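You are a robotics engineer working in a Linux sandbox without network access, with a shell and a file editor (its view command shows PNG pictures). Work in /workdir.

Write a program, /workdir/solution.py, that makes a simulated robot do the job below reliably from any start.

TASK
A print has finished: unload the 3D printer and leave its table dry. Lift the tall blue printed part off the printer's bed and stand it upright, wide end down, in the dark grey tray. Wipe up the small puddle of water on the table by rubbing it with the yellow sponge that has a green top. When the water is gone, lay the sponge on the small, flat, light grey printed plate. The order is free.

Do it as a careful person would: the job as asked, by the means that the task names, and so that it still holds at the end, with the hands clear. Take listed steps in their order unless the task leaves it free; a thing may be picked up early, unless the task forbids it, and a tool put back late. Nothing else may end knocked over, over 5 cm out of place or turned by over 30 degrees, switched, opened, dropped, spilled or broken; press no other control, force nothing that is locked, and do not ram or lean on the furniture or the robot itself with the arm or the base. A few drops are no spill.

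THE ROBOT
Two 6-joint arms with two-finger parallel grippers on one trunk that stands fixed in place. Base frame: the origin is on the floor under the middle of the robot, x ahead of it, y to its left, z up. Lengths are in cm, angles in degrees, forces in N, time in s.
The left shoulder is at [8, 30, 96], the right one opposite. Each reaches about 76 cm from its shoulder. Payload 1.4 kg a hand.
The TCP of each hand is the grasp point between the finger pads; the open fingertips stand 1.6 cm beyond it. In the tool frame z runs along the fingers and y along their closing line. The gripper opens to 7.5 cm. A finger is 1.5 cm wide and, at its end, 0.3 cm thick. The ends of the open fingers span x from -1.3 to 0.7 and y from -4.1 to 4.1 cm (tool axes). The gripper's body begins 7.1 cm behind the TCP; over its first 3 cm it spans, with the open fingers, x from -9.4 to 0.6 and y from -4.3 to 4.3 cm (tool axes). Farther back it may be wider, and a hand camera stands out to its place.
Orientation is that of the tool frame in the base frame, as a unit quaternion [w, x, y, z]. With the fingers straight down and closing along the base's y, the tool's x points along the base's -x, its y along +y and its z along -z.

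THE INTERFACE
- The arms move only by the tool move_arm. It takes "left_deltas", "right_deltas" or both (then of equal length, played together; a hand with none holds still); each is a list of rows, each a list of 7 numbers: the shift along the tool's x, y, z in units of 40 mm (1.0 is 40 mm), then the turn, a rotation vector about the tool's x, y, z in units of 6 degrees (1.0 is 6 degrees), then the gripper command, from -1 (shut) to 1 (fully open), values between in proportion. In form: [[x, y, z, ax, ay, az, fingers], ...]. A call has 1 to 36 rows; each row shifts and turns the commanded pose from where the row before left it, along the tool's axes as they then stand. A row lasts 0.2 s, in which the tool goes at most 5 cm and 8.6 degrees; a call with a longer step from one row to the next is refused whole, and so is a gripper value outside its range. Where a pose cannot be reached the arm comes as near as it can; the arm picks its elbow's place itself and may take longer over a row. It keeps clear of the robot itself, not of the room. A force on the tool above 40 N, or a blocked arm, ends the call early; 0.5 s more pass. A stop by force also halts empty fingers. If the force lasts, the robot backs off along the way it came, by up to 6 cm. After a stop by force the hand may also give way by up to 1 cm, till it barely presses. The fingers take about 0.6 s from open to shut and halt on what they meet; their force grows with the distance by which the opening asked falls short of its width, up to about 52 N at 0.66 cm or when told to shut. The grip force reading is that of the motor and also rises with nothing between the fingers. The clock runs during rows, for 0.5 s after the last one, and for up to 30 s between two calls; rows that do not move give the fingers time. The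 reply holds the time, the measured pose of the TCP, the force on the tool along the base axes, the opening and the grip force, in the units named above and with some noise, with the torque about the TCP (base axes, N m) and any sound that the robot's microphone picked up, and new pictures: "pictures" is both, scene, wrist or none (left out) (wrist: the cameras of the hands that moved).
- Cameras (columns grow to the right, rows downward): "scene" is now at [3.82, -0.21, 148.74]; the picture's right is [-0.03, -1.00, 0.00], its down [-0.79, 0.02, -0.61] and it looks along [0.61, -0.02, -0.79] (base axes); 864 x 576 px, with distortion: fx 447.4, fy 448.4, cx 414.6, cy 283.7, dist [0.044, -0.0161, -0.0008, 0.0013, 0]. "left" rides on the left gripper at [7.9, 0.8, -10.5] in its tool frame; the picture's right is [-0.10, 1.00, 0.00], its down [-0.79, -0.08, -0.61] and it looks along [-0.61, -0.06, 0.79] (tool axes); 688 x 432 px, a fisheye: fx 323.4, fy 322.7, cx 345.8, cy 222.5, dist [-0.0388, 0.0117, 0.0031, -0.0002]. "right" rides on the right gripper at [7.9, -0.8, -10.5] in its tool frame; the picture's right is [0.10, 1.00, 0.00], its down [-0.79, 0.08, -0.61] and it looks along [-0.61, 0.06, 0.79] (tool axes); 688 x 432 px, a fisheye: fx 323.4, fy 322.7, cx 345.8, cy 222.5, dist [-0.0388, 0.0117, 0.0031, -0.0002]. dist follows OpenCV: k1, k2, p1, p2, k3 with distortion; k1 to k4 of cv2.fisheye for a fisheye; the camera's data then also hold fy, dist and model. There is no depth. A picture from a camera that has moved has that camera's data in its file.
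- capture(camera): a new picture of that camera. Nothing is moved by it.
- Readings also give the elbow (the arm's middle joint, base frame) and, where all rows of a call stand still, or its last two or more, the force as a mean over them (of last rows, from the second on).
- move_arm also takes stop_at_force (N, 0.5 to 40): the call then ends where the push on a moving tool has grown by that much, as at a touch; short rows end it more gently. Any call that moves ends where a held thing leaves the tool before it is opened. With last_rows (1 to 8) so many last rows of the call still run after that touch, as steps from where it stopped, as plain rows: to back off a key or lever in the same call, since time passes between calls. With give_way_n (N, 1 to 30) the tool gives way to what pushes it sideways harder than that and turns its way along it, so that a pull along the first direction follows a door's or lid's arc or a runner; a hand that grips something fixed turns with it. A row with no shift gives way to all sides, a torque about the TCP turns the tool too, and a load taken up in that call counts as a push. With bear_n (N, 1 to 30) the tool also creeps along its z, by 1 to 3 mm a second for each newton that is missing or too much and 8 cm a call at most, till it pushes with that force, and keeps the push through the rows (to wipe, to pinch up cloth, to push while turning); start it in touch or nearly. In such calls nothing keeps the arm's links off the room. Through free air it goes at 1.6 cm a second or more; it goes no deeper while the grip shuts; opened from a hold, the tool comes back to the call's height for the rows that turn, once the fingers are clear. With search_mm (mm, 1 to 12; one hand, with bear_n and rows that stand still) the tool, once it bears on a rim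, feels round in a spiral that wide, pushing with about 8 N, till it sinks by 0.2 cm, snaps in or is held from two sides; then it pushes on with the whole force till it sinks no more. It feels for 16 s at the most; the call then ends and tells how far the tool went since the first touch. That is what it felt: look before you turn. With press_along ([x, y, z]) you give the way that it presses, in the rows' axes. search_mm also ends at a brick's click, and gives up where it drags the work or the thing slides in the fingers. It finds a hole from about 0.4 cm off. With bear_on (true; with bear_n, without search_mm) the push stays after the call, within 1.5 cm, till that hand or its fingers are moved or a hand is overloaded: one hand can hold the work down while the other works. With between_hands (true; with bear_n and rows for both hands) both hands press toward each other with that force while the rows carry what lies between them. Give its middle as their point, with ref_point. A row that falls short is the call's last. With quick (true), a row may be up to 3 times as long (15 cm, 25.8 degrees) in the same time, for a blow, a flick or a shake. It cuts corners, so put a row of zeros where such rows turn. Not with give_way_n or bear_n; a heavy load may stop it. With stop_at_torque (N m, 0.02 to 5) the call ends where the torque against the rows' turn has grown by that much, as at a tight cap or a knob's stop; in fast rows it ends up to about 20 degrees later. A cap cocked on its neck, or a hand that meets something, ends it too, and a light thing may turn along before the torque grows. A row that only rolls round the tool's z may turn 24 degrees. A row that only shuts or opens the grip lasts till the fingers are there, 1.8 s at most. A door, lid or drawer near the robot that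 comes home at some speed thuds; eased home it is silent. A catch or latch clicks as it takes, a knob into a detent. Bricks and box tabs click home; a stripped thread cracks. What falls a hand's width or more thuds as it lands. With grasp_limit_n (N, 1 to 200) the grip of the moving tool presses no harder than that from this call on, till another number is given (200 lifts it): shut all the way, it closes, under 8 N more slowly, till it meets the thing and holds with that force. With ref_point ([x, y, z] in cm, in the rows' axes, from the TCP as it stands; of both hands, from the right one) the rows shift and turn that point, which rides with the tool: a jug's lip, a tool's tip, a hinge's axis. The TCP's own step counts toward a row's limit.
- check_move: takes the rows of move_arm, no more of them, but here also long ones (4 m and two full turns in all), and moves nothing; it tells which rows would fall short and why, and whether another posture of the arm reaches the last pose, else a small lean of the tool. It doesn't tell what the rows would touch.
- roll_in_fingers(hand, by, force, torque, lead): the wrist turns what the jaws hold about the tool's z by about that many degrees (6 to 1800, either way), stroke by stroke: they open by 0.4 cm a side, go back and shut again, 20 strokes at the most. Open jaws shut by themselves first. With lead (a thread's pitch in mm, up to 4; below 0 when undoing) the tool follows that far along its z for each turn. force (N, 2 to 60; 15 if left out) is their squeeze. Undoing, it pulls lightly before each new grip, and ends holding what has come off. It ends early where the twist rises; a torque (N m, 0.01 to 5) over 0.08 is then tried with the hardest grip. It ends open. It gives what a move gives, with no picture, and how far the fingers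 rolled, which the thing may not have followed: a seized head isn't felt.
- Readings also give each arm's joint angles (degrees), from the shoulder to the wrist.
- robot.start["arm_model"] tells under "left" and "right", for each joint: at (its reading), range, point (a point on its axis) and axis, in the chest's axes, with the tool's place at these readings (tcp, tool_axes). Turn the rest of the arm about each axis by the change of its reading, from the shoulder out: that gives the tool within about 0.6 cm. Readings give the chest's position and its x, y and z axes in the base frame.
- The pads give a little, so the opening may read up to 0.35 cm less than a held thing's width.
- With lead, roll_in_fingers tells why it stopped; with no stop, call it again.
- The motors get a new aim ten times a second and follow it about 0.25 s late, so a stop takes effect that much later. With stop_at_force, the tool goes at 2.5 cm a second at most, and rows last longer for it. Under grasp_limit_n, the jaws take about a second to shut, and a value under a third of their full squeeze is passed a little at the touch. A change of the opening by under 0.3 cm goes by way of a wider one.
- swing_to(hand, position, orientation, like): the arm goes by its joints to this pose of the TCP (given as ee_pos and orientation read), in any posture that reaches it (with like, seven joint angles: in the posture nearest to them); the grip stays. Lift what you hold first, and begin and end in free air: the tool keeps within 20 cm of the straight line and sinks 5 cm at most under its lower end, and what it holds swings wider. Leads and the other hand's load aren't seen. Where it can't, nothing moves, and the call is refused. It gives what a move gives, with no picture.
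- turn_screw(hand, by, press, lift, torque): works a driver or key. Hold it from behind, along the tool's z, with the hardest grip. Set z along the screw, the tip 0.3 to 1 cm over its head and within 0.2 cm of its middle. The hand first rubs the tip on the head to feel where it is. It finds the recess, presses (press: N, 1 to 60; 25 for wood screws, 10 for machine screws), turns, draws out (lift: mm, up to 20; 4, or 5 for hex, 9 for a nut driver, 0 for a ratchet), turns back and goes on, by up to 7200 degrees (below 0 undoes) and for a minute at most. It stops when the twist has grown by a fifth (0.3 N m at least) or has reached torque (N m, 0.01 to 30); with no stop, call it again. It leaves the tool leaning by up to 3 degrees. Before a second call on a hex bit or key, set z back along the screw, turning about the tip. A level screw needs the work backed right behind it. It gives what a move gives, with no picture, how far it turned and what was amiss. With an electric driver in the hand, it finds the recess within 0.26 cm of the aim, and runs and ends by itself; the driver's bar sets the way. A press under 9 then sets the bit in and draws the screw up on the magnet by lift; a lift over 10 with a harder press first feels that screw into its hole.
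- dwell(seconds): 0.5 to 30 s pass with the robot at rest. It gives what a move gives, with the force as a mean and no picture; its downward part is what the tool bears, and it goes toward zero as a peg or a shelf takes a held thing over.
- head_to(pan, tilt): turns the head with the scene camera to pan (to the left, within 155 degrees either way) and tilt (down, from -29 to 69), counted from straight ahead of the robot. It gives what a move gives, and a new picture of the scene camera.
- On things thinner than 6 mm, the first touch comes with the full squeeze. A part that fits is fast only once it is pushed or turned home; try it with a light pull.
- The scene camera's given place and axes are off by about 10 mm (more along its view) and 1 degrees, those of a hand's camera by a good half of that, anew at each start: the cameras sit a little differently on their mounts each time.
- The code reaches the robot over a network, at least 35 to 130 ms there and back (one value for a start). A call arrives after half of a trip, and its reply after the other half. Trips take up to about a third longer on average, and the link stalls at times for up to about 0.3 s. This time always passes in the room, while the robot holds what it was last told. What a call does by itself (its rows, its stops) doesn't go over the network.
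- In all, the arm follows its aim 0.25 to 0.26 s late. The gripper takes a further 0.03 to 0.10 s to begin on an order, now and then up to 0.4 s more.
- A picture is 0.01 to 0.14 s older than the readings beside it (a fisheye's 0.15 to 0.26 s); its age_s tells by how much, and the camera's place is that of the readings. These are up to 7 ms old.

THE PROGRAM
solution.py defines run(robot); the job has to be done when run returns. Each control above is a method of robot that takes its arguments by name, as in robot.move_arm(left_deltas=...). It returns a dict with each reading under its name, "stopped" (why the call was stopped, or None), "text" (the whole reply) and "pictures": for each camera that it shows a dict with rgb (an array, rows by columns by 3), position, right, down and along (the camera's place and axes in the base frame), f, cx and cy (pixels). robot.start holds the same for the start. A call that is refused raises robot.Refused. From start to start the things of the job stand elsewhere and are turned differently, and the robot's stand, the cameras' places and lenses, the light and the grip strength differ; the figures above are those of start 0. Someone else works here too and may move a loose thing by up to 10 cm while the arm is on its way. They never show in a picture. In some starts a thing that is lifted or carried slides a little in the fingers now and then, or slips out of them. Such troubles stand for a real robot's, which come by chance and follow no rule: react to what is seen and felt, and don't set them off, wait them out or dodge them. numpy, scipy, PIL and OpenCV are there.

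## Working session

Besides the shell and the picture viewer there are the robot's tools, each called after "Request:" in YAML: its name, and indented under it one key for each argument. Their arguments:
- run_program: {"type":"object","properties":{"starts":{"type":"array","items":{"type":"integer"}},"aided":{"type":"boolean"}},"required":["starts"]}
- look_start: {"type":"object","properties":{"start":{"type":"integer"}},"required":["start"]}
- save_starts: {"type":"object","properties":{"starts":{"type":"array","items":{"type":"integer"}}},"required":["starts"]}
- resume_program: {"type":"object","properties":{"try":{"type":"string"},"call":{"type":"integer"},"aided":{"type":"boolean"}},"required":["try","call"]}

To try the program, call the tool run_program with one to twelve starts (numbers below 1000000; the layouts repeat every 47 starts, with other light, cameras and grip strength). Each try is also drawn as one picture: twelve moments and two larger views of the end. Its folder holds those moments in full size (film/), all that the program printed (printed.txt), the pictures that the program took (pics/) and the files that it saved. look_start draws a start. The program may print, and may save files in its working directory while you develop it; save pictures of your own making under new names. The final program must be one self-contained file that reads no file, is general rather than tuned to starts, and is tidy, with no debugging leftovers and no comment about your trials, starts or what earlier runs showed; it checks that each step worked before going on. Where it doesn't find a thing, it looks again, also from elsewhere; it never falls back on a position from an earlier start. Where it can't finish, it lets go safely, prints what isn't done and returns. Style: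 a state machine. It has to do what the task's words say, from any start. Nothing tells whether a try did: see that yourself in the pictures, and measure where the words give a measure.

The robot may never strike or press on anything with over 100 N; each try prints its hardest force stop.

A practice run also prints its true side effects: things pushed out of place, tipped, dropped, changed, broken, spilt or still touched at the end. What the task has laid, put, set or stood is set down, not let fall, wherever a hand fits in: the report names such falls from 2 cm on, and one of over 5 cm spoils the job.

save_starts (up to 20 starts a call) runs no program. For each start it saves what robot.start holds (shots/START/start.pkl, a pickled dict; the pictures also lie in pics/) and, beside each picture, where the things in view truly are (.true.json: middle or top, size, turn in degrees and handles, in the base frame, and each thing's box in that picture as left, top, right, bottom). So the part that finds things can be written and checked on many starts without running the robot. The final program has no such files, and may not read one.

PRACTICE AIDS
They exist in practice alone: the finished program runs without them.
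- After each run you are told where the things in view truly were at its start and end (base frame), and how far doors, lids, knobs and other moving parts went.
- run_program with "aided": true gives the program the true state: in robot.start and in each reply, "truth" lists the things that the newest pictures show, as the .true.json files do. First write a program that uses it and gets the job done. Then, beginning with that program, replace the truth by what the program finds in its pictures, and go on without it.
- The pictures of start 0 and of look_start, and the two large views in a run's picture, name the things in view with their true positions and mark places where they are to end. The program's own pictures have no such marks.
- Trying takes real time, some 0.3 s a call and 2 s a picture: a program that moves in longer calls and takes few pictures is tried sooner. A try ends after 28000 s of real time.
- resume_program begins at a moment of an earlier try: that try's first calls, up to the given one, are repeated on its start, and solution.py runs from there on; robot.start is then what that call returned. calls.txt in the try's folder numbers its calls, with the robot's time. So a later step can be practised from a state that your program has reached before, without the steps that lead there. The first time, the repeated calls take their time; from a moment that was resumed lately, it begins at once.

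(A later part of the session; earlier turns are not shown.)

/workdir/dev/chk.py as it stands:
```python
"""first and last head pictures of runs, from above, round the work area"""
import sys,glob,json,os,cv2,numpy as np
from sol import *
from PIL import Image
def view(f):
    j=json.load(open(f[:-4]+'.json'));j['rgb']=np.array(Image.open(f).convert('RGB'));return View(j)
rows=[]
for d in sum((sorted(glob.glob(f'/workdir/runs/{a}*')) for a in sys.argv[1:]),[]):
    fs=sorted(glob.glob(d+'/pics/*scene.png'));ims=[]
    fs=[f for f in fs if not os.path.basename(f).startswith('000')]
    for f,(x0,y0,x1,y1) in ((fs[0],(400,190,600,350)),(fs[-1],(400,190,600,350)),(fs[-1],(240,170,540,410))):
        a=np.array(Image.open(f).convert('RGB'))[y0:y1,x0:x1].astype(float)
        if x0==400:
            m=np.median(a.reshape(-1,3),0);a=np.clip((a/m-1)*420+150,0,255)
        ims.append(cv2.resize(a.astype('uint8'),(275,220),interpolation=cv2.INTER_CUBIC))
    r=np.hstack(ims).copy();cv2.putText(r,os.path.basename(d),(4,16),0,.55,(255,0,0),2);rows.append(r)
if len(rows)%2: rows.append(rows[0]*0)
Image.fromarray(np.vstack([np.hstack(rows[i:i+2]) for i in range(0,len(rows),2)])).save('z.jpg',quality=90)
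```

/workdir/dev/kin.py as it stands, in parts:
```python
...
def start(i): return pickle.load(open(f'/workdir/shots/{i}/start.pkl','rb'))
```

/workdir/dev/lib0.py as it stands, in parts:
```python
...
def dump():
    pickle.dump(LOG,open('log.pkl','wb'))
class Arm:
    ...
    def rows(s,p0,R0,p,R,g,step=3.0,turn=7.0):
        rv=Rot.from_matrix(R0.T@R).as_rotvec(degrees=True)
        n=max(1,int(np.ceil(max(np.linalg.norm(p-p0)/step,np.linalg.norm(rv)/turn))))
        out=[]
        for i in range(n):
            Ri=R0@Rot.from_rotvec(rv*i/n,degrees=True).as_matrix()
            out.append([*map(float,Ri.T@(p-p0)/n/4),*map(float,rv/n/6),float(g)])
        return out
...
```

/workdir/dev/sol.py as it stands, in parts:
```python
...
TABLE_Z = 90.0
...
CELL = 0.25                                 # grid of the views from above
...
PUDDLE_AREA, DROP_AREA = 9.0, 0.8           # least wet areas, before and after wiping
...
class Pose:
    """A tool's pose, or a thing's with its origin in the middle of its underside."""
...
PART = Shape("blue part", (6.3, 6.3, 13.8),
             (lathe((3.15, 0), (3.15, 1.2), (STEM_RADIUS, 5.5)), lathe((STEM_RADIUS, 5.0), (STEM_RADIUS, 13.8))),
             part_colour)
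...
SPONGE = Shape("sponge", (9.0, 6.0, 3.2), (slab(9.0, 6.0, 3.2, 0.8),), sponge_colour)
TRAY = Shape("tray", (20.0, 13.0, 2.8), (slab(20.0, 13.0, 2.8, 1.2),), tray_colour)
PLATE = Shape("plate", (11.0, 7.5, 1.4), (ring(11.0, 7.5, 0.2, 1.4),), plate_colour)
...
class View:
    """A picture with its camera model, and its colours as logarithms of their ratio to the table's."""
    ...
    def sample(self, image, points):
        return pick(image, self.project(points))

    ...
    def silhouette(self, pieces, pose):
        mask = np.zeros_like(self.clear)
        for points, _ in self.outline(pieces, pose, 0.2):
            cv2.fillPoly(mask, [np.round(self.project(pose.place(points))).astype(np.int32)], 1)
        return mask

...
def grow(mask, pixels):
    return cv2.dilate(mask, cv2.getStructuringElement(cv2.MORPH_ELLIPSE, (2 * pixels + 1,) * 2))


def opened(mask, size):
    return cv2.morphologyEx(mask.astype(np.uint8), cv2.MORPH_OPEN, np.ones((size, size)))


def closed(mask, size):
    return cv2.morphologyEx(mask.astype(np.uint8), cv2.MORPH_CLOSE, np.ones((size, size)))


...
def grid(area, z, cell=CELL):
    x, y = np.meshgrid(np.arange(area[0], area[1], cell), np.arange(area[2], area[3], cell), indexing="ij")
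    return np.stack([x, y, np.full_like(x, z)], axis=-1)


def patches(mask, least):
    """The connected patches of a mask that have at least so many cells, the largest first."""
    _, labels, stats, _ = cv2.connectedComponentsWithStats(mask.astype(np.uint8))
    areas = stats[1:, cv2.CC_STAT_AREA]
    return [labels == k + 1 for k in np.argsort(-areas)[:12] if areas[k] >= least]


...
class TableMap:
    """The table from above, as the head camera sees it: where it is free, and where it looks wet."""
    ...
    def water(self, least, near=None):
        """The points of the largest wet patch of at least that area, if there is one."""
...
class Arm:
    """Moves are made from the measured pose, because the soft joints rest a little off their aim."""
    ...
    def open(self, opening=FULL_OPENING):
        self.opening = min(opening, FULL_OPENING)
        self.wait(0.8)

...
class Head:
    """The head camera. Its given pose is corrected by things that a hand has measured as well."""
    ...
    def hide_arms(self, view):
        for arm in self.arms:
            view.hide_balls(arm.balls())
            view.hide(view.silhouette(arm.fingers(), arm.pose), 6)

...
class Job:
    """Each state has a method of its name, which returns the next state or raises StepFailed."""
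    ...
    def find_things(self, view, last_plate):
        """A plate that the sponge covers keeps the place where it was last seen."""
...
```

Request:
save_starts:
  starts: [3022,3023,3024,3025,3026,3027,3028,3029,3030,3031,3032,3033,3034,3035,3036,3037,3038,3039,3040,3041]

```text
shots/3022: start.pkl, pics/000_scene.true.json, pics/000_right.true.json, pics/000_left.true.json
shots/3023: start.pkl, pics/000_scene.true.json, pics/000_right.true.json, pics/000_left.true.json
shots/3024: start.pkl, pics/000_scene.true.json, pics/000_right.true.json, pics/000_left.true.json
shots/3025: start.pkl, pics/000_scene.true.json, pics/000_right.true.json, pics/000_left.true.json
shots/3026: start.pkl, pics/000_scene.true.json, pics/000_right.true.json, pics/000_left.true.json
shots/3027: start.pkl, pics/000_scene.true.json, pics/000_right.true.json, pics/000_left.true.json
shots/3028: start.pkl, pics/000_scene.true.json, pics/000_right.true.json, pics/000_left.true.json
shots/3029: start.pkl, pics/000_scene.true.json, pics/000_right.true.json, pics/000_left.true.json
shots/3030: start.pkl, pics/000_scene.true.json, pics/000_right.true.json, pics/000_left.true.json
shots/3031: start.pkl, pics/000_scene.true.json, pics/000_right.true.json, pics/000_left.true.json
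shots/3032: start.pkl, pics/000_scene.true.json, pics/000_right.true.json, pics/000_left.true.json
shots/3033: start.pkl, pics/000_scene.true.json, pics/000_right.true.json, pics/000_left.true.json
shots/3034: start.pkl, pics/000_scene.true.json, pics/000_right.true.json, pics/000_left.true.json
shots/3035: start.pkl, pics/000_scene.true.json, pics/000_right.true.json, pics/000_left.true.json
shots/3036: start.pkl, pics/000_scene.true.json, pics/000_right.true.json, pics/000_left.true.json
shots/3037: start.pkl, pics/000_scene.true.json, pics/000_right.true.json, pics/000_left.true.json
shots/3038: start.pkl, pics/000_scene.true.json, pics/000_right.true.json, pics/000_left.true.json
shots/3039: start.pkl, pics/000_scene.true.json, pics/000_right.true.json, pics/000_left.true.json
shots/3040: start.pkl, pics/000_scene.true.json, pics/000_right.true.json, pics/000_left.true.json
shots/3041: start.pkl, pics/000_scene.true.json, pics/000_right.true.json, pics/000_left.true.json
```

Request:
save_starts:
  starts: [3042,3043,3044,3045,3046,3047,3048,3049,3050,3051,3052,3053,3054,3055,3056,3057,3058,3059,3060,3061]

```text
shots/3042: start.pkl, pics/000_scene.true.json, pics/000_right.true.json, pics/000_left.true.json
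shots/3043: start.pkl, pics/000_scene.true.json, pics/000_right.true.json, pics/000_left.true.json
shots/3044: start.pkl, pics/000_scene.true.json, pics/000_right.true.json, pics/000_left.true.json
shots/3045: start.pkl, pics/000_scene.true.json, pics/000_right.true.json, pics/000_left.true.json
shots/3046: start.pkl, pics/000_scene.true.json, pics/000_right.true.json, pics/000_left.true.json
shots/3047: start.pkl, pics/000_scene.true.json, pics/000_right.true.json, pics/000_left.true.json
shots/3048: start.pkl, pics/000_scene.true.json, pics/000_right.true.json, pics/000_left.true.json
shots/3049: start.pkl, pics/000_scene.true.json, pics/000_right.true.json, pics/000_left.true.json
shots/3050: start.pkl, pics/000_scene.true.json, pics/000_right.true.json, pics/000_left.true.json
shots/3051: start.pkl, pics/000_scene.true.json, pics/000_right.true.json, pics/000_left.true.json
shots/3052: start.pkl, pics/000_scene.true.json, pics/000_right.true.json, pics/000_left.true.json
shots/3053: start.pkl, pics/000_scene.true.json, pics/000_right.true.json, pics/000_left.true.json
shots/3054: start.pkl, pics/000_scene.true.json, pics/000_right.true.json, pics/000_left.true.json
shots/3055: start.pkl, pics/000_scene.true.json, pics/000_right.true.json, pics/000_left.true.json
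shots/3056: start.pkl, pics/000_scene.true.json, pics/000_right.true.json, pics/000_left.true.json
shots/3057: start.pkl, pics/000_scene.true.json, pics/000_right.true.json, pics/000_left.true.json
shots/3058: start.pkl, pics/000_scene.true.json, pics/000_right.true.json, pics/000_left.true.json
shots/3059: start.pkl, pics/000_scene.true.json, pics/000_right.true.json, pics/000_left.true.json
shots/3060: start.pkl, pics/000_scene.true.json, pics/000_right.true.json, pics/000_left.true.json
shots/3061: start.pkl, pics/000_scene.true.json, pics/000_right.true.json, pics/000_left.true.json
```

Request:
save_starts:
  starts: [3062,3063,3064,3065,3067,3068,3069,3070,3071,3072,3073,3074,3075,3076,3077,3078,3079,3080,3081,3082]

```text
shots/3062: start.pkl, pics/000_scene.true.json, pics/000_right.true.json, pics/000_left.true.json
shots/3063: start.pkl, pics/000_scene.true.json, pics/000_right.true.json, pics/000_left.true.json
shots/3064: start.pkl, pics/000_scene.true.json, pics/000_right.true.json, pics/000_left.true.json
shots/3065: start.pkl, pics/000_scene.true.json, pics/000_right.true.json, pics/000_left.true.json
shots/3067: start.pkl, pics/000_scene.true.json, pics/000_right.true.json, pics/000_left.true.json
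shots/3068: start.pkl, pics/000_scene.true.json, pics/000_right.true.json, pics/000_left.true.json
shots/3069: start.pkl, pics/000_scene.true.json, pics/000_right.true.json, pics/000_left.true.json
shots/3070: start.pkl, pics/000_scene.true.json, pics/000_right.true.json, pics/000_left.true.json
shots/3071: start.pkl, pics/000_scene.true.json, pics/000_right.true.json, pics/000_left.true.json
shots/3072: start.pkl, pics/000_scene.true.json, pics/000_right.true.json, pics/000_left.true.json
shots/3073: start.pkl, pics/000_scene.true.json, pics/000_right.true.json, pics/000_left.true.json
shots/3074: start.pkl, pics/000_scene.true.json, pics/000_right.true.json, pics/000_left.true.json
shots/3075: start.pkl, pics/000_scene.true.json, pics/000_right.true.json, pics/000_left.true.json
shots/3076: start.pkl, pics/000_scene.true.json, pics/000_right.true.json, pics/000_left.true.json
shots/3077: start.pkl, pics/000_scene.true.json, pics/000_right.true.json, pics/000_left.true.json
shots/3078: start.pkl, pics/000_scene.true.json, pics/000_right.true.json, pics/000_left.true.json
shots/3079: start.pkl, pics/000_scene.true.json, pics/000_right.true.json, pics/000_left.true.json
shots/3080: start.pkl, pics/000_scene.true.json, pics/000_right.true.json, pics/000_left.true.json
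shots/3081: start.pkl, pics/000_scene.true.json, pics/000_right.true.json, pics/000_left.true.json
shots/3082: start.pkl, pics/000_scene.true.json, pics/000_right.true.json, pics/000_left.true.json
```

Request:
save_starts:
  starts: [3083,3084,3085,3086,3087,3088,3089,3090,3091,3092,3093,3094,3095,3096,3097,3098,3099,3100,3101,3102]

```text
shots/3083: start.pkl, pics/000_scene.true.json, pics/000_right.true.json, pics/000_left.true.json
shots/3084: start.pkl, pics/000_scene.true.json, pics/000_right.true.json, pics/000_left.true.json
shots/3085: start.pkl, pics/000_scene.true.json, pics/000_right.true.json, pics/000_left.true.json
shots/3086: start.pkl, pics/000_scene.true.json, pics/000_right.true.json, pics/000_left.true.json
shots/3087: start.pkl, pics/000_scene.true.json, pics/000_right.true.json, pics/000_left.true.json
shots/3088: start.pkl, pics/000_scene.true.json, pics/000_right.true.json, pics/000_left.true.json
shots/3089: start.pkl, pics/000_scene.true.json, pics/000_right.true.json, pics/000_left.true.json
shots/3090: start.pkl, pics/000_scene.true.json, pics/000_right.true.json, pics/000_left.true.json
shots/3091: start.pkl, pics/000_scene.true.json, pics/000_right.true.json, pics/000_left.true.json
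shots/3092: start.pkl, pics/000_scene.true.json, pics/000_right.true.json, pics/000_left.true.json
shots/3093: start.pkl, pics/000_scene.true.json, pics/000_right.true.json, pics/000_left.true.json
shots/3094: start.pkl, pics/000_scene.true.json, pics/000_right.true.json, pics/000_left.true.json
shots/3095: start.pkl, pics/000_scene.true.json, pics/000_right.true.json, pics/000_left.true.json
shots/3096: start.pkl, pics/000_scene.true.json, pics/000_right.true.json, pics/000_left.true.json
shots/3097: start.pkl, pics/000_scene.true.json, pics/000_right.true.json, pics/000_left.true.json
shots/3098: start.pkl, pics/000_scene.true.json, pics/000_right.true.json, pics/000_left.true.json
shots/3099: start.pkl, pics/000_scene.true.json, pics/000_right.true.json, pics/000_left.true.json
shots/3100: start.pkl, pics/000_scene.true.json, pics/000_right.true.json, pics/000_left.true.json
shots/3101: start.pkl, pics/000_scene.true.json, pics/000_right.true.json, pics/000_left.true.json
shots/3102: start.pkl, pics/000_scene.true.json, pics/000_right.true.json, pics/000_left.true.json
```

```bash
cd /workdir/dev; nproc; cat > w1.py <<'E'
"""cache of head pictures: shots and runs (first survey + all later), with things found"""
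import sys,glob,json,os,cv2,pickle,numpy as np
from multiprocessing import Pool
from sol import *
from PIL import Image
cv2.setNumThreads(1)
def pic(f):
    j=json.load(open(f[:-4]+'.json'));j['rgb']=np.array(Image.open(f).convert('RGB'));return j
class J:
    class right: holding=False
class FakeRobot:
    def __init__(s,start): s.start=start
def shot(d):
    st=pickle.load(open(d+'/start.pkl','rb'))
    v=View(st['pictures']['scene']);r=FakeRobot(st);arms=Arm(r,'left'),Arm(r,'right');Head(r,arms).hide_arms(v)
    th=Job.find_things(J,v,None)
    return dict(key=os.path.basename(d),file=d+'/pics/000_scene.png',clear=np.packbits(v.clear),things={s.name:(p.at,p.axes) for s,p in th.items()},kind='shot')
def runpic(f):
    v=View(pic(f));th=Job.find_things(J,v,None)
    return dict(key=f.split('/')[3]+':'+os.path.basename(f)[:3],file=f,clear=np.packbits(v.clear),things={s.name:(p.at,p.axes) for s,p in th.items()},kind='run')
SH={s.name:s for s in (PART,SPONGE,TRAY,PLATE)}
def load(e):
    v=View(pic(e['file']));v.clear=np.unpackbits(e['clear']).reshape(v.clear.shape).copy()
    return v,{SH[k]:Pose(*p) for k,p in e['things'].items()}
if __name__=='__main__':
    ds=sorted(glob.glob('/workdir/shots/*'))
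    fs=[]
    for d in sorted(glob.glob('/workdir/runs/*')):
        if int(os.path.basename(d)[:3])<12: continue
        p=[f for f in sorted(glob.glob(d+'/pics/*scene.png')) if not os.path.basename(f).startswith('000')]
        if len(p)>1: fs+=[p[0],p[-1]]
    with Pool() as P: out=P.map(shot,ds)+P.map(runpic,fs)
    pickle.dump(out,open('w1.pkl','wb'));print(len(out))
E
time python3 w1.py
```

```text
2
276
real	1m49.351s
user	3m27.590s
sys	0m4.074s
```

```bash
cd /workdir/dev; cat > w2.py <<'E'
from w1 import *
E=pickle.load(open('w1.pkl','rb'))
seen=set();rows=[]
for e in E:
    run=e['key'].split(':')[0]
    if e['kind']=='run' and run in seen: continue
    seen.add(run)
    v,th=load(e);T=TableMap(v,th);w=T.water(PUDDLE_AREA)
    miss=[n for n in SH if n not in e['things']]
    if w is None: print(e['key'],'NO WATER',miss);continue
    if miss: print(e['key'],'missing',miss)
    m=w.mean(0);d=np.linalg.norm(T.points-m,axis=-1);tone=v.sample(v.tone,T.points)
    ins=np.median(tone[d<1.8],0);out=np.median(tone[(d>4)&(d<5.5)&(T.room>1)],0)
    rows.append((e['key'],m[0],m[1],len(w)*CELL**2,*(ins-out),*np.median(v.sample(v.rgb,T.points)[(d>4)&(d<5.5)],0)))
A=np.array([r[1:] for r in rows]);np.set_printoptions(precision=3,suppress=True,linewidth=150)
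light=A[:,3:6].mean(1);br=A[:,5]-A[:,3];gr=A[:,4]-A[:,3]
for n,x in (('x',A[:,0]),('y',A[:,1]),('area',A[:,2]),('light',light),('b-r',br),('g-r',gr),('R',A[:,6])): print(n,np.percentile(x,[0,2,10,50,90,98,100]))
for i in np.argsort(br)[:8]: print(rows[i][0],A[i])
E
python3 w2.py
```

```text
10 missing ['sponge']
17 missing ['sponge']
18 missing ['sponge']
2012 missing ['sponge']
2017 missing ['sponge']
3 missing ['sponge']
3004 missing ['sponge']
3011 missing ['sponge']
3018 missing ['sponge']
3025 missing ['sponge']
3026 missing ['sponge']
3046 missing ['sponge']
3047 missing ['sponge']
3051 missing ['sponge']
3058 missing ['sponge']
3061 NO WATER []
3065 NO WATER ['sponge']
3072 NO WATER ['sponge']
3073 missing ['sponge']
3081 missing ['sponge']
3093 missing ['sponge']
3094 missing ['sponge']
3097 missing ['sponge']
3098 missing ['sponge']
38 missing ['sponge']
39 missing ['sponge']
42 missing ['sponge']
43 missing ['sponge']
012_start4:095 missing ['blue part']
013_start4:096 missing ['blue part']
014_start4:096 missing ['blue part']
023_start774174:016 NO WATER []
x [49.683 49.805 50.932 53.762 57.667 58.607 61.203]
y [-27.463 -25.699 -21.035 -14.64   -9.177  -2.62    2.864]
area [20.875 22.31  23.75  26.375 28.712 29.565 30.   ]
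light [-0.124 -0.122 -0.12  -0.117 -0.111 -0.107 -0.103]
b-r [0.033 0.041 0.046 0.051 0.053 0.055 0.057]
g-r [0.023 0.025 0.03  0.035 0.037 0.037 0.038]
R [142.229 162.314 175.213 198.237 226.19  245.598 253.269]
12 [ 57.658 -12.607  25.062  -0.124  -0.099  -0.091 242.69  238.607 227.913]
1 [ 56.617 -15.537  23.312  -0.127  -0.103  -0.093 230.182 215.691 201.58 ]
38 [ 57.002 -14.466  26.375  -0.129  -0.102  -0.092 210.413 203.499 189.525]
021_start59:016 [ 54.503 -13.742  23.25   -0.136  -0.111  -0.096 241.364 230.919 209.089]
2012 [ 56.543 -14.281  25.312  -0.133  -0.108  -0.092 237.245 223.486 208.084]
28 [ 53.295 -11.049  27.125  -0.136  -0.113  -0.095 200.801 171.305 143.467]
020_start53:016 [ 55.409 -14.078  25.188  -0.138  -0.11   -0.096 216.281 209.843 202.471]
017_start38:016 [ 56.771 -14.568  27.125  -0.139  -0.11   -0.096 206.122 199.493 184.434]
```

```bash
cd /workdir/dev; cat > w3.py <<'E'
from w1 import *
E={e['key']:e for e in pickle.load(open('w1.pkl','rb'))}
ims=[]
for k in sys.argv[1:]:
    e=E[k];v,th=load(e);T=TableMap(v,th)
    sl=(slice(50,210),slice(100,330));fl=lambda m:cv2.resize(m[sl][::-1,::-1],(400,280),interpolation=cv2.INTER_NEAREST)
    g=lambda m:np.dstack([np.clip(m,0,255).astype('uint8')]*3)
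    tone=v.sample(v.tone,T.points)
    ims.append(np.hstack([fl(v.sample(v.rgb,T.points).astype('uint8')),fl(g(160+700*tone.mean(2))),fl(g(128+1400*(tone[...,1]-tone[...,0]))),fl(g(T.wetness*200+40*(T.room>0)))]))
Image.fromarray(np.vstack(ims)).save('z.jpg',quality=88)
E
python3 w3.py 3061 3065 3072 023_start774174:016
```

```text
(no output)
```

View /workdir/dev/z.jpg

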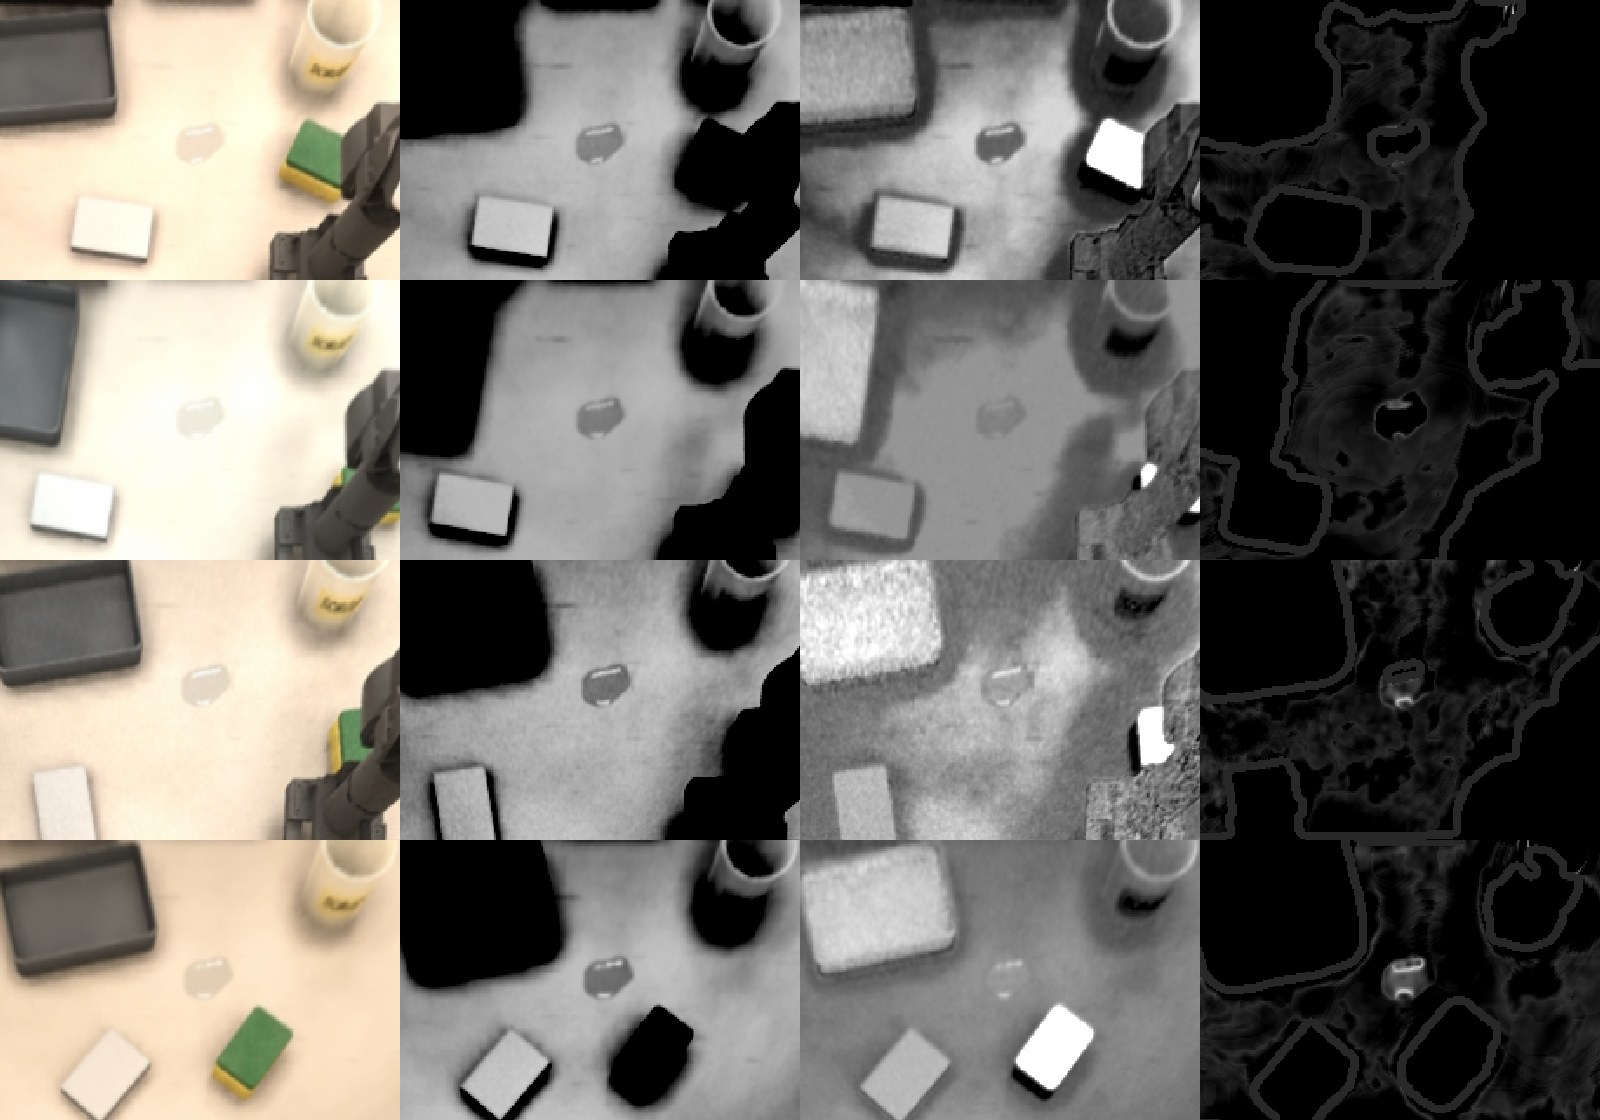

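```bash
cd /workdir/dev; cat > w4.py <<'E'
from w1 import *
E=pickle.load(open('w1.pkl','rb'))
def maps(v,T):
    light, blue = v.sample(v.lightness, T.points), v.sample(v.blueness, T.points)
    plain = T.seen & (np.abs(light) < 0.45) & (np.abs(blue) < 0.12)
    def excess(values,size=49):
        values = cv2.GaussianBlur(values, (0, 0), 1.3)
        coded = np.where(plain, np.clip(128 + 250 * values, 0, 255), 128).astype(np.uint8)
        return values - (cv2.medianBlur(coded, size) - 128.0) / 250
    return light,blue,excess
def cands(v,T,least):
    light,blue,excess=maps(v,T);dark=-excess(light);free=T.room>1.3
    sm=cv2.GaussianBlur(light,(0,0),1.0)
    step=cv2.morphologyEx(sm,cv2.MORPH_GRADIENT,cv2.getStructuringElement(cv2.MORPH_ELLIPSE,(5,5)))
    out=[]
    for thr in (0.025,0.04,0.06,0.08):
        for p in patches(opened(closed((dark>thr)&free,5),3),least/CELL**2):
            rim=cv2.morphologyEx(p.astype(np.uint8),cv2.MORPH_GRADIENT,np.ones((3,3)))>0
            out.append((np.percentile(step[rim],25),np.median(step[rim]),thr,p.sum()*CELL**2,*T.points[p].mean(0)[:2],np.median(dark[p])))
    return np.array(out)
if __name__=='__main__':
    np.set_printoptions(precision=3,suppress=True,linewidth=150)
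    seen=set();good=[];bad=[]
    for e in E:
        run=e['key'].split(':')[0];first=run not in seen;seen.add(run)
        v,th=load(e);T=TableMap(v,th);c=cands(v,T,PUDDLE_AREA)
        if not len(c): print(e['key'],'none');continue
        c=c[np.argsort(-c[:,0])]
        if first:
            good.append((e['key'],c[0]));c=c[np.hypot(*(c[:,4:6]-c[0,4:6]).T)>5]
        if len(c): bad.append((e['key'],c[0]))
    print('weakest puddles');[print(k,c) for k,c in sorted(good,key=lambda r:r[1][0])[:10]]
    print('areas',np.percentile([c[3] for k,c in good],[0,5,50,95,100]),'x',np.percentile([c[4] for k,c in good],[0,100]),'y',np.percentile([c[5] for k,c in good],[0,100]))
    print('strongest others');[print(k,c) for k,c in sorted(bad,key=lambda r:-r[1][0])[:16]]
E
python3 w4.py
```

```text
weakest puddles
3061 [  0.048   0.064   0.025   9.5    73.643 -28.184   0.04 ]
29 [  0.06    0.075   0.025  28.188  70.731 -36.654   0.071]
3072 [  0.062   0.076   0.04   14.312  76.389 -28.819   0.066]
3065 [  0.062   0.081   0.025  17.875  73.863 -27.56    0.059]
018_start41:027 [  0.065   0.104   0.04   21.938  58.444 -16.9     0.11 ]
41 [  0.072   0.102   0.04   21.75   58.941 -17.236   0.105]
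023_start774174:016 [  0.075   0.086   0.04   24.312  56.573 -15.431   0.084]
38 [  0.076   0.093   0.04   28.188  57.055 -14.664   0.094]
2003 [  0.077   0.097   0.04   25.312  51.128 -15.299   0.089]
020_start53:016 [  0.078   0.091   0.06   22.188  55.411 -14.325   0.101]
areas [ 9.5   20.562 24.    28.625 30.25 ] x [49.665 87.046] y [-42.238  44.512]
strongest others
013_start4:097 [ 0.121  0.153  0.08  14.    50.545 43.85   0.132]
014_start4:097 [ 0.121  0.153  0.08  14.    50.545 43.85   0.132]
012_start4:096 [ 0.11   0.15   0.08  14.562 50.572 43.736  0.129]
013_start4:096 [  0.104   0.117   0.06   24.188  57.349 -21.53    0.106]
014_start4:096 [  0.104   0.117   0.06   24.188  57.349 -21.53    0.106]
012_start4:095 [  0.102   0.113   0.06   23.625  57.3   -21.504   0.105]
3043 [ 0.098  0.109  0.06  22.312 52.034 -9.337  0.106]
3008 [  0.098   0.123   0.06   10.75   87.065 -54.225   0.099]
3035 [  0.091   0.107   0.04    9.312  86.56  -47.195   0.087]
3082 [  0.089   0.116   0.025  10.562  86.63  -48.365   0.103]
2019 [  0.088   0.097   0.04   10.5    86.591 -48.643   0.09 ]
024_start489463:123 [  0.087   0.101   0.06    9.125  87.236 -53.057   0.085]
024_start406060:326 [  0.085   0.097   0.04   10.312  41.695 -14.971   0.078]
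3060 [  0.085   0.11    0.06   10.625  87.082 -54.004   0.089]
017_start24:016 [ 0.081  0.096  0.025  9.062 64.155 52.103  0.071]
017_start38:141 [  0.078   0.092   0.04   10.938  40.394 -10.776   0.073]
```

```bash
cd /workdir/dev; cat > w5.py <<'E'
from w4 import *
def cands(v,T,least):
    light,blue,excess=maps(v,T);dark=-excess(light);bl=excess(blue);free=T.room>1.3
    out=[]
    for thr in (0.025,0.04,0.06):
        for p in patches(opened(closed((dark>thr)&free,5),3),least/CELL**2):
            m=p.astype(np.uint8);ring=grow(m,4)>grow(m,1)
            c=np.median(dark[p])-np.percentile(dark[ring],85)
            out.append((c,c/np.median(dark[p]),np.percentile(np.abs(dark[ring]),85),thr,p.sum()*CELL**2,*T.points[p].mean(0)[:2],np.median(dark[p]),np.median(bl[p])))
    return np.array(out)
np.set_printoptions(precision=3,suppress=True,linewidth=150)
seen=set();good=[];bad=[]
for e in E:
    run=e['key'].split(':')[0];first=run not in seen or run[:3] in('012','013','014');seen.add(run)
    v,th=load(e);T=TableMap(v,th);c=cands(v,T,PUDDLE_AREA)
    if not len(c): print(e['key'],'none');continue
    c=c[np.argsort(-c[:,0])]
    if first:
        ok=(c[:,5]>48)&(c[:,5]<63)&(c[:,6]>-29)&(c[:,6]<5)&(c[:,4]>17)
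        if not ok.any(): print(e['key'],'no puddle');continue
        g=c[ok][0];good.append((e['key'],g));c=c[np.hypot(*(c[:,5:7]-g[5:7]).T)>5]
    if len(c): bad.append((e['key'],c[0]))
print('weakest puddles');[print(k,c) for k,c in sorted(good,key=lambda r:r[1][0])[:10]]
print('strongest others');[print(k,c) for k,c in sorted(bad,key=lambda r:-r[1][0])[:12]]
E
python3 w5.py
```

```text
3061 no puddle
weakest puddles
3072 [  0.033   0.379   0.054   0.025  22.562  57.857 -15.219   0.088   0.001]
41 [  0.046   0.442   0.058   0.025  23.625  58.916 -17.289   0.103   0.044]
3017 [  0.052   0.638   0.048   0.04   22.875  57.545 -18.704   0.081   0.05 ]
29 [  0.052   0.64    0.037   0.025  23.812  51.545 -15.359   0.081   0.047]
018_start41:027 [  0.053   0.484   0.056   0.025  24.562  58.427 -16.867   0.109   0.045]
3065 [  0.054   0.879   0.011   0.025  27.812  56.694 -14.365   0.062  -0.021]
3026 [  0.062   0.697   0.035   0.06   20.562  56.82  -24.022   0.089   0.048]
023_start132381:012 [  0.063   0.687   0.031   0.06   21.125  52.339 -14.973   0.091   0.049]
3073 [  0.063   0.709   0.03    0.06   23.562  58.56  -25.552   0.089   0.046]
3064 [  0.066   0.862   0.044   0.04   23.875  58.158 -21.792   0.077   0.045]
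strongest others
3047 [  0.075   0.97    0.073   0.025   9.062  82.597 -19.116   0.078  -0.001]
023_start774174:133 [  0.075   0.914   0.02    0.025  27.438  56.881 -15.983   0.082  -0.001]
012_start4:095 [ 0.065  0.531  0.058  0.06  20.25  50.242 44.37   0.123 -0.01 ]
3008 [  0.062   0.627   0.037   0.06   10.75   87.065 -54.225   0.099  -0.006]
3099 [  0.061   0.867   0.018   0.025   9.562  86.928 -53.306   0.07    0.   ]
013_start4:097 [ 0.06   0.509  0.058  0.06  17.812 50.601 43.564  0.118 -0.013]
014_start4:097 [ 0.06   0.509  0.058  0.06  17.812 50.601 43.564  0.118 -0.013]
3060 [  0.059   0.742   0.021   0.04   14.     86.912 -53.987   0.08   -0.002]
2004 [  0.059   0.847   0.02    0.025  15.688  86.875 -59.664   0.069  -0.001]
021_start59:016 [  0.054   0.712   0.022   0.04   11.938  86.996 -55.832   0.076   0.001]
021_start59:152 [  0.054   0.709   0.022   0.04   12.188  86.987 -55.86    0.076  -0.001]
3001 [  0.054   0.857   0.019   0.025  11.438  86.671 -62.108   0.063  -0.001]
```

```bash
cd /workdir/dev; cat > w6.py <<'E'
from w1 import *
E={e['key']:e for e in pickle.load(open('w1.pkl','rb'))}
for k in sys.argv[1:]:
    e=E[k];v,th=load(e);T=TableMap(v,th)
    rgb=v.sample(v.rgb,T.points);P=T.points
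    m=(P[...,0]>40)&(P[...,0]<70)&(np.abs(P[...,1]+8)<22)&T.seen
    for s,p in th.items(): m&=grow(v.sample(v.silhouette(s.pieces,p),P),3)==0
    c=rgb[m];print(k)
    for lo in range(140,256,10):
        s=c[(c[:,2]>=lo)&(c[:,2]<lo+10)]
        if len(s)>30: md=np.median(s,0);print('  ',len(s),md.round(1),np.log(md[2]/md[0]).round(3),np.log(md[1]/md[0]).round(3))
E
python3 w6.py 3061 3065 3072 023_start774174:016 3017; python3 - <<'E'
import glob,numpy as np,json
from PIL import Image
for f in sorted(glob.glob('/workdir/runs/023_start774174/pics/*scene.png'))[:6]:
    a=np.array(Image.open(f).convert('RGB'));j=json.load(open(f[:-4]+'.json'));print(f[-13:],a.mean().round(1),np.percentile(a[...,0],[50,90,99]),np.round(j['along'],2))
E
```

```text
3061
   126 [192.2 169.6 144.5] -0.285 -0.125
   154 [204.4 180.3 155.1] -0.276 -0.125
   181 [216.8 191.8 165.1] -0.272 -0.122
   281 [227.8 202.  175.8] -0.259 -0.12
   431 [239.  212.4 185.7] -0.252 -0.118
   826 [251.1 224.3 196.6] -0.245 -0.113
   3397 [254.6 234.4 205.5] -0.214 -0.083
   4571 [254.7 245.  215.8] -0.166 -0.039
   4210 [254.7 251.5 223. ] -0.133 -0.013
   148 [254.8 254.7 230.6] -0.1 -0.0
3065
   89 [173.3 163.9 144.9] -0.179 -0.056
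   137 [182.8 173.4 155.9] -0.16 -0.053
   202 [191.9 182.1 165.1] -0.15 -0.053
   209 [202.1 191.9 174.7] -0.146 -0.052
   194 [212.9 202.6 185.3] -0.139 -0.05
   207 [224.1 213.  195.8] -0.135 -0.051
   391 [235.3 224.  205.9] -0.134 -0.049
   1344 [247.6 236.6 217.1] -0.132 -0.045
   2686 [254.  245.4 226.2] -0.116 -0.034
   5415 [254.7 254.3 236.1] -0.076 -0.002
   4224 [254.8 254.8 243. ] -0.047 -0.0
   417 [254.8 254.8 251.3] -0.014 -0.0
3072
   87 [182.5 164.7 144.4] -0.235 -0.103
   89 [192.7 175.6 155.3] -0.216 -0.093
   157 [204.6 186.1 165.5] -0.212 -0.095
   250 [215.9 196.7 175.6] -0.206 -0.093
   451 [229.1 208.7 185.6] -0.211 -0.093
   1837 [241.1 219.4 196.5] -0.205 -0.094
   3176 [251.4 230.1 206. ] -0.199 -0.089
   7610 [254.2 239.6 215.2] -0.167 -0.059
   1794 [254.5 245.6 221.8] -0.137 -0.035
023_start774174:016
   206 [196.1 171.8 145.3] -0.3 -0.132
   309 [209.1 183.9 156. ] -0.293 -0.129
   493 [221.  194.6 165.4] -0.29 -0.127
   929 [231.7 206.1 176.5] -0.272 -0.117
   3292 [244.3 218.4 186.7] -0.269 -0.112
   5872 [250.3 225.4 194.7] -0.251 -0.105
   1828 [254.  230.5 201.6] -0.231 -0.097
3017
   948 [173.2 162.3 146. ] -0.171 -0.065
   5126 [186.3 173.9 156.7] -0.173 -0.069
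   7061 [193.9 181.2 162.8] -0.175 -0.068
   339 [201.  188.1 171.1] -0.161 -0.066
000_scene.png 128.0 [132. 249. 255.] [ 0.72 -0.06 -0.69]
016_scene.png 130.4 [131. 249. 255.] [ 0.68 -0.   -0.73]
017_scene.png 125.8 [118. 253. 255.] [ 0.57 -0.23 -0.79]
018_scene.png 148.6 [190. 254. 255.] [ 0.69  0.28 -0.67]
019_scene.png 128.0 [119. 250. 255.] [ 0.47 -0.   -0.88]
048_scene.png 132.6 [135. 251. 255.] [ 0.68 -0.   -0.73]
```

```bash
cd /workdir/runs/023_start406060; ls; sed -n 60,100p calls.txt | cut -c1-220; ls ../024_start406060; cd /workdir/dev; python3 chk.py 023_start406060 024_start406060 023_start256075 023_start658831 023_start644957 023_start132381
```

```text
calls.txt
film
film.png
pics
printed.txt
solution.py
60 89.8 s move_arm
61 91.1 s move_arm
62 91.9 s move_arm
63 96.8 s move_arm
64 98.4 s move_arm
65 99.2 s move_arm
66 100.5 s move_arm
67 103.3 s move_arm
68 104.2 s move_arm
69 105.5 s head_to
70 108.7 s move_arm
71 110.5 s move_arm
72 111.7 s move_arm
73 113.6 s move_arm
74 115.0 s move_arm
75 116.8 s move_arm
76 117.6 s move_arm
77 119.4 s move_arm
78 120.8 s move_arm
79 122.7 s move_arm
80 123.5 s move_arm
81 125.3 s move_arm
82 126.1 s move_arm
83 127.9 s move_arm
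84 128.7 s move_arm
85 129.6 s move_arm
86 130.4 s move_arm
87 131.2 s move_arm
88 139.0 s move_arm
89 141.1 s move_arm
90 142.5 s move_arm
91 143.5 s move_arm
92 146.3 s move_arm
93 147.1 s move_arm
94 148.4 s head_to
95 152.6 s move_arm
96 153.4 s move_arm
97 155.8 s move_arm
98 156.6 s move_arm
99 158.0 s move_arm
100 158.9 s move_arm
calls.txt
film
film.png
log.pkl
pics
printed.txt
solution.py
trace.txt
```

View /workdir/dev/z.jpg

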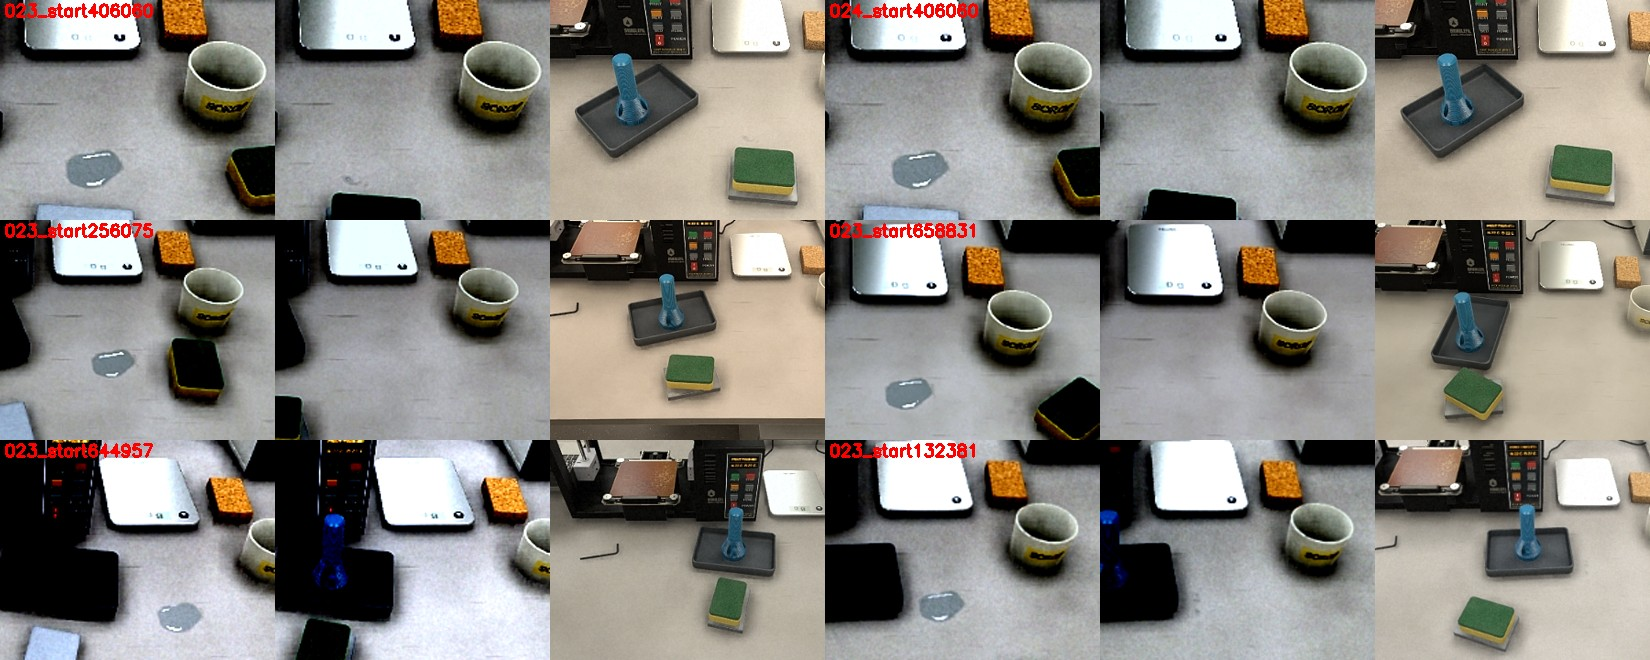

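```bash
cd /workdir/dev; cat > w7.py <<'E'
from w1 import *
E=[e for e in pickle.load(open('w1.pkl','rb')) if e['kind']=='run']
rows=[]
for a,b in zip(E[::2],E[1::2]):
    va,ta=load(a);Ta=TableMap(va,ta);w=Ta.water(PUDDLE_AREA)
    if w is None: continue
    vb,tb=load(b);m=w.mean(0)
    P=grid((m[0]-8,m[0]+8,m[1]-8,m[1]+8),TABLE_Z)
    la,lb=va.sample(va.lightness,P),vb.sample(vb.lightness,P)
    sm=cv2.GaussianBlur(lb,(0,0),1.0)
    bg=(cv2.medianBlur(np.clip(128+250*sm,0,255).astype(np.uint8),15)-127.5)/250
    dark=bg-sm
    near=cdist(P.reshape(-1,3),w).min(1).reshape(P.shape[:2])<0.6
    rows.append((dark[near].max(),((dark>0.018)&near).sum()*CELL**2,dark[near].std(),a['key'],la,lb,dark,near))
rows.sort(key=lambda r:-r[0])
for r in rows[:24]: print(r[3],np.round(r[:3],3))
print(len(rows))
ims=[]
g=lambda m:cv2.resize(np.clip(m,0,255).astype('uint8')[::-1,::-1],(192,192),interpolation=cv2.INTER_CUBIC)
for r in rows[:16]:
    im=np.hstack([g(150+900*(r[4]-np.median(r[4]))),g(150+1800*(r[5]-np.median(r[5])))]).copy();cv2.putText(im,r[3][:-4],(2,14),0,.5,255,1);ims.append(im)
Image.fromarray(np.vstack([np.hstack(ims[i:i+4]) for i in range(0,16,4)])).save('z.jpg',quality=90)
E
python3 w7.py
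```

```text
012_start4:095 [ 0.098 14.75   0.033]
013_start4:096 [ 0.09  14.688  0.031]
014_start4:096 [ 0.09  14.688  0.031]
016_start4:012 [0.082 2.688 0.011]
021_start55:012 [0.071 6.188 0.016]
023_start406060:012 [0.063 1.688 0.01 ]
023_start132381:012 [0.042 1.25  0.008]
020_start53:016 [0.016 0.    0.005]
020_start48:016 [0.016 0.    0.004]
024_start489463:012 [0.015 0.    0.004]
017_start38:016 [0.015 0.    0.004]
023_start832709:016 [0.014 0.    0.006]
017_start36:012 [0.014 0.    0.004]
018_start46:012 [0.013 0.    0.004]
015_start4:012 [0.013 0.    0.005]
019_start48:016 [0.013 0.    0.004]
015_start32:012 [0.013 0.    0.003]
024_start406060:012 [0.013 0.    0.004]
021_start60:012 [0.012 0.    0.005]
019_start52:012 [0.012 0.    0.003]
021_start59:016 [0.012 0.    0.003]
020_start47:012 [0.012 0.    0.004]
015_start22:012 [0.012 0.    0.004]
015_start35:012 [0.011 0.    0.004]
54
```

View /workdir/dev/z.jpg

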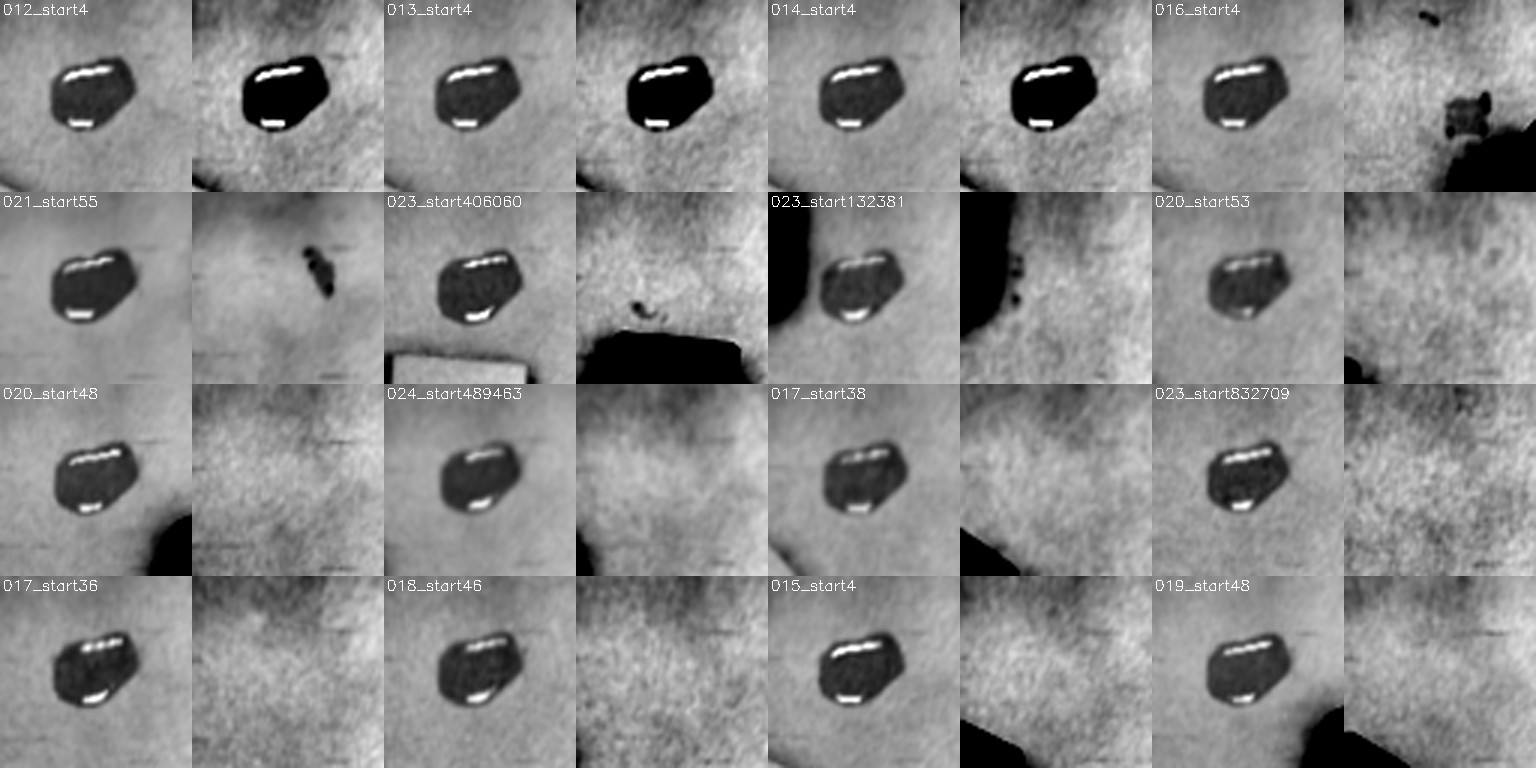

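```bash
cd /workdir/dev; cat > w8.py <<'E'
from w1 import *
E=[e for e in pickle.load(open('w1.pkl','rb')) if e['kind']=='run']
rows=[]
for a,b in zip(E[::2],E[1::2]):
    va,ta=load(a);Ta=TableMap(va,ta);w=Ta.water(PUDDLE_AREA)
    if w is None or a['key'][:3] in ('012','013','014'): continue
    vb,tb=load(b);m=w.mean(0)
    if PLATE not in tb and PLATE in ta: tb[PLATE]=ta[PLATE]
    T=TableMap(vb,tb);P=T.points
    sm=cv2.GaussianBlur(vb.sample(vb.tone[...,2],P),(0,0),1.0)
    dark=(cv2.medianBlur(np.clip(128+250*sm,0,255).astype(np.uint8),15)-127.5)/250-sm
    d=np.linalg.norm(P-m,axis=-1);ok=T.room>0.6
    o=cv2.morphologyEx(dark,cv2.MORPH_OPEN,np.ones((2,2)))
    rows.append((a['key'],*[(o*(ok&(d<r))).max() for r in (4,5,6,8,11)],dark*ok,np.unravel_index(d.argmin(),d.shape)))
A=np.array([r[1:6] for r in rows]);np.set_printoptions(precision=3,suppress=True,linewidth=150)
o=np.argsort(-A[:,3])
for i in o[:20]: print(rows[i][0],A[i])
print(np.median(A,0))
ims=[]
for i in o[:18]:
    r=rows[i];c=r[-1];im=cv2.resize(np.clip(60+3000*r[-2][c[0]-44:c[0]+44,c[1]-44:c[1]+44],0,255).astype('uint8')[::-1,::-1],(264,264),interpolation=cv2.INTER_CUBIC).copy();cv2.putText(im,r[0][:-4],(2,14),0,.5,255,1);ims.append(im)
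Image.fromarray(np.vstack([np.hstack(ims[i:i+6]) for i in range(0,18,6)])).save('z.jpg',quality=90)
E
python3 w8.py
```

```text
016_start4:012 [0.066 0.066 0.066 0.066 0.072]
021_start55:012 [0.063 0.063 0.063 0.063 0.063]
023_start406060:012 [0.051 0.051 0.051 0.051 0.051]
018_start40:012 [0.011 0.011 0.011 0.047 0.047]
023_start132381:012 [0.037 0.037 0.037 0.037 0.037]
018_start42:016 [0.01  0.013 0.013 0.033 0.033]
021_start56:016 [0.012 0.012 0.012 0.03  0.03 ]
015_start33:012 [0.01  0.011 0.011 0.029 0.029]
023_start126803:012 [0.015 0.015 0.015 0.025 0.039]
018_start41:027 [0.016 0.016 0.025 0.025 0.025]
017_start37:016 [0.01  0.01  0.01  0.025 0.032]
021_start60:012 [0.015 0.018 0.018 0.024 0.033]
023_start832709:016 [0.018 0.019 0.019 0.022 0.022]
016_start20:016 [0.012 0.012 0.012 0.022 0.022]
015_start20:016 [0.009 0.016 0.016 0.021 0.021]
017_start39:016 [0.012 0.012 0.012 0.021 0.023]
017_start38:016 [0.012 0.012 0.012 0.02  0.02 ]
019_start48:016 [0.013 0.014 0.014 0.02  0.024]
020_start53:016 [0.018 0.019 0.019 0.019 0.019]
015_start34:012 [0.013 0.013 0.013 0.019 0.033]
[0.012 0.013 0.013 0.017 0.024]
```

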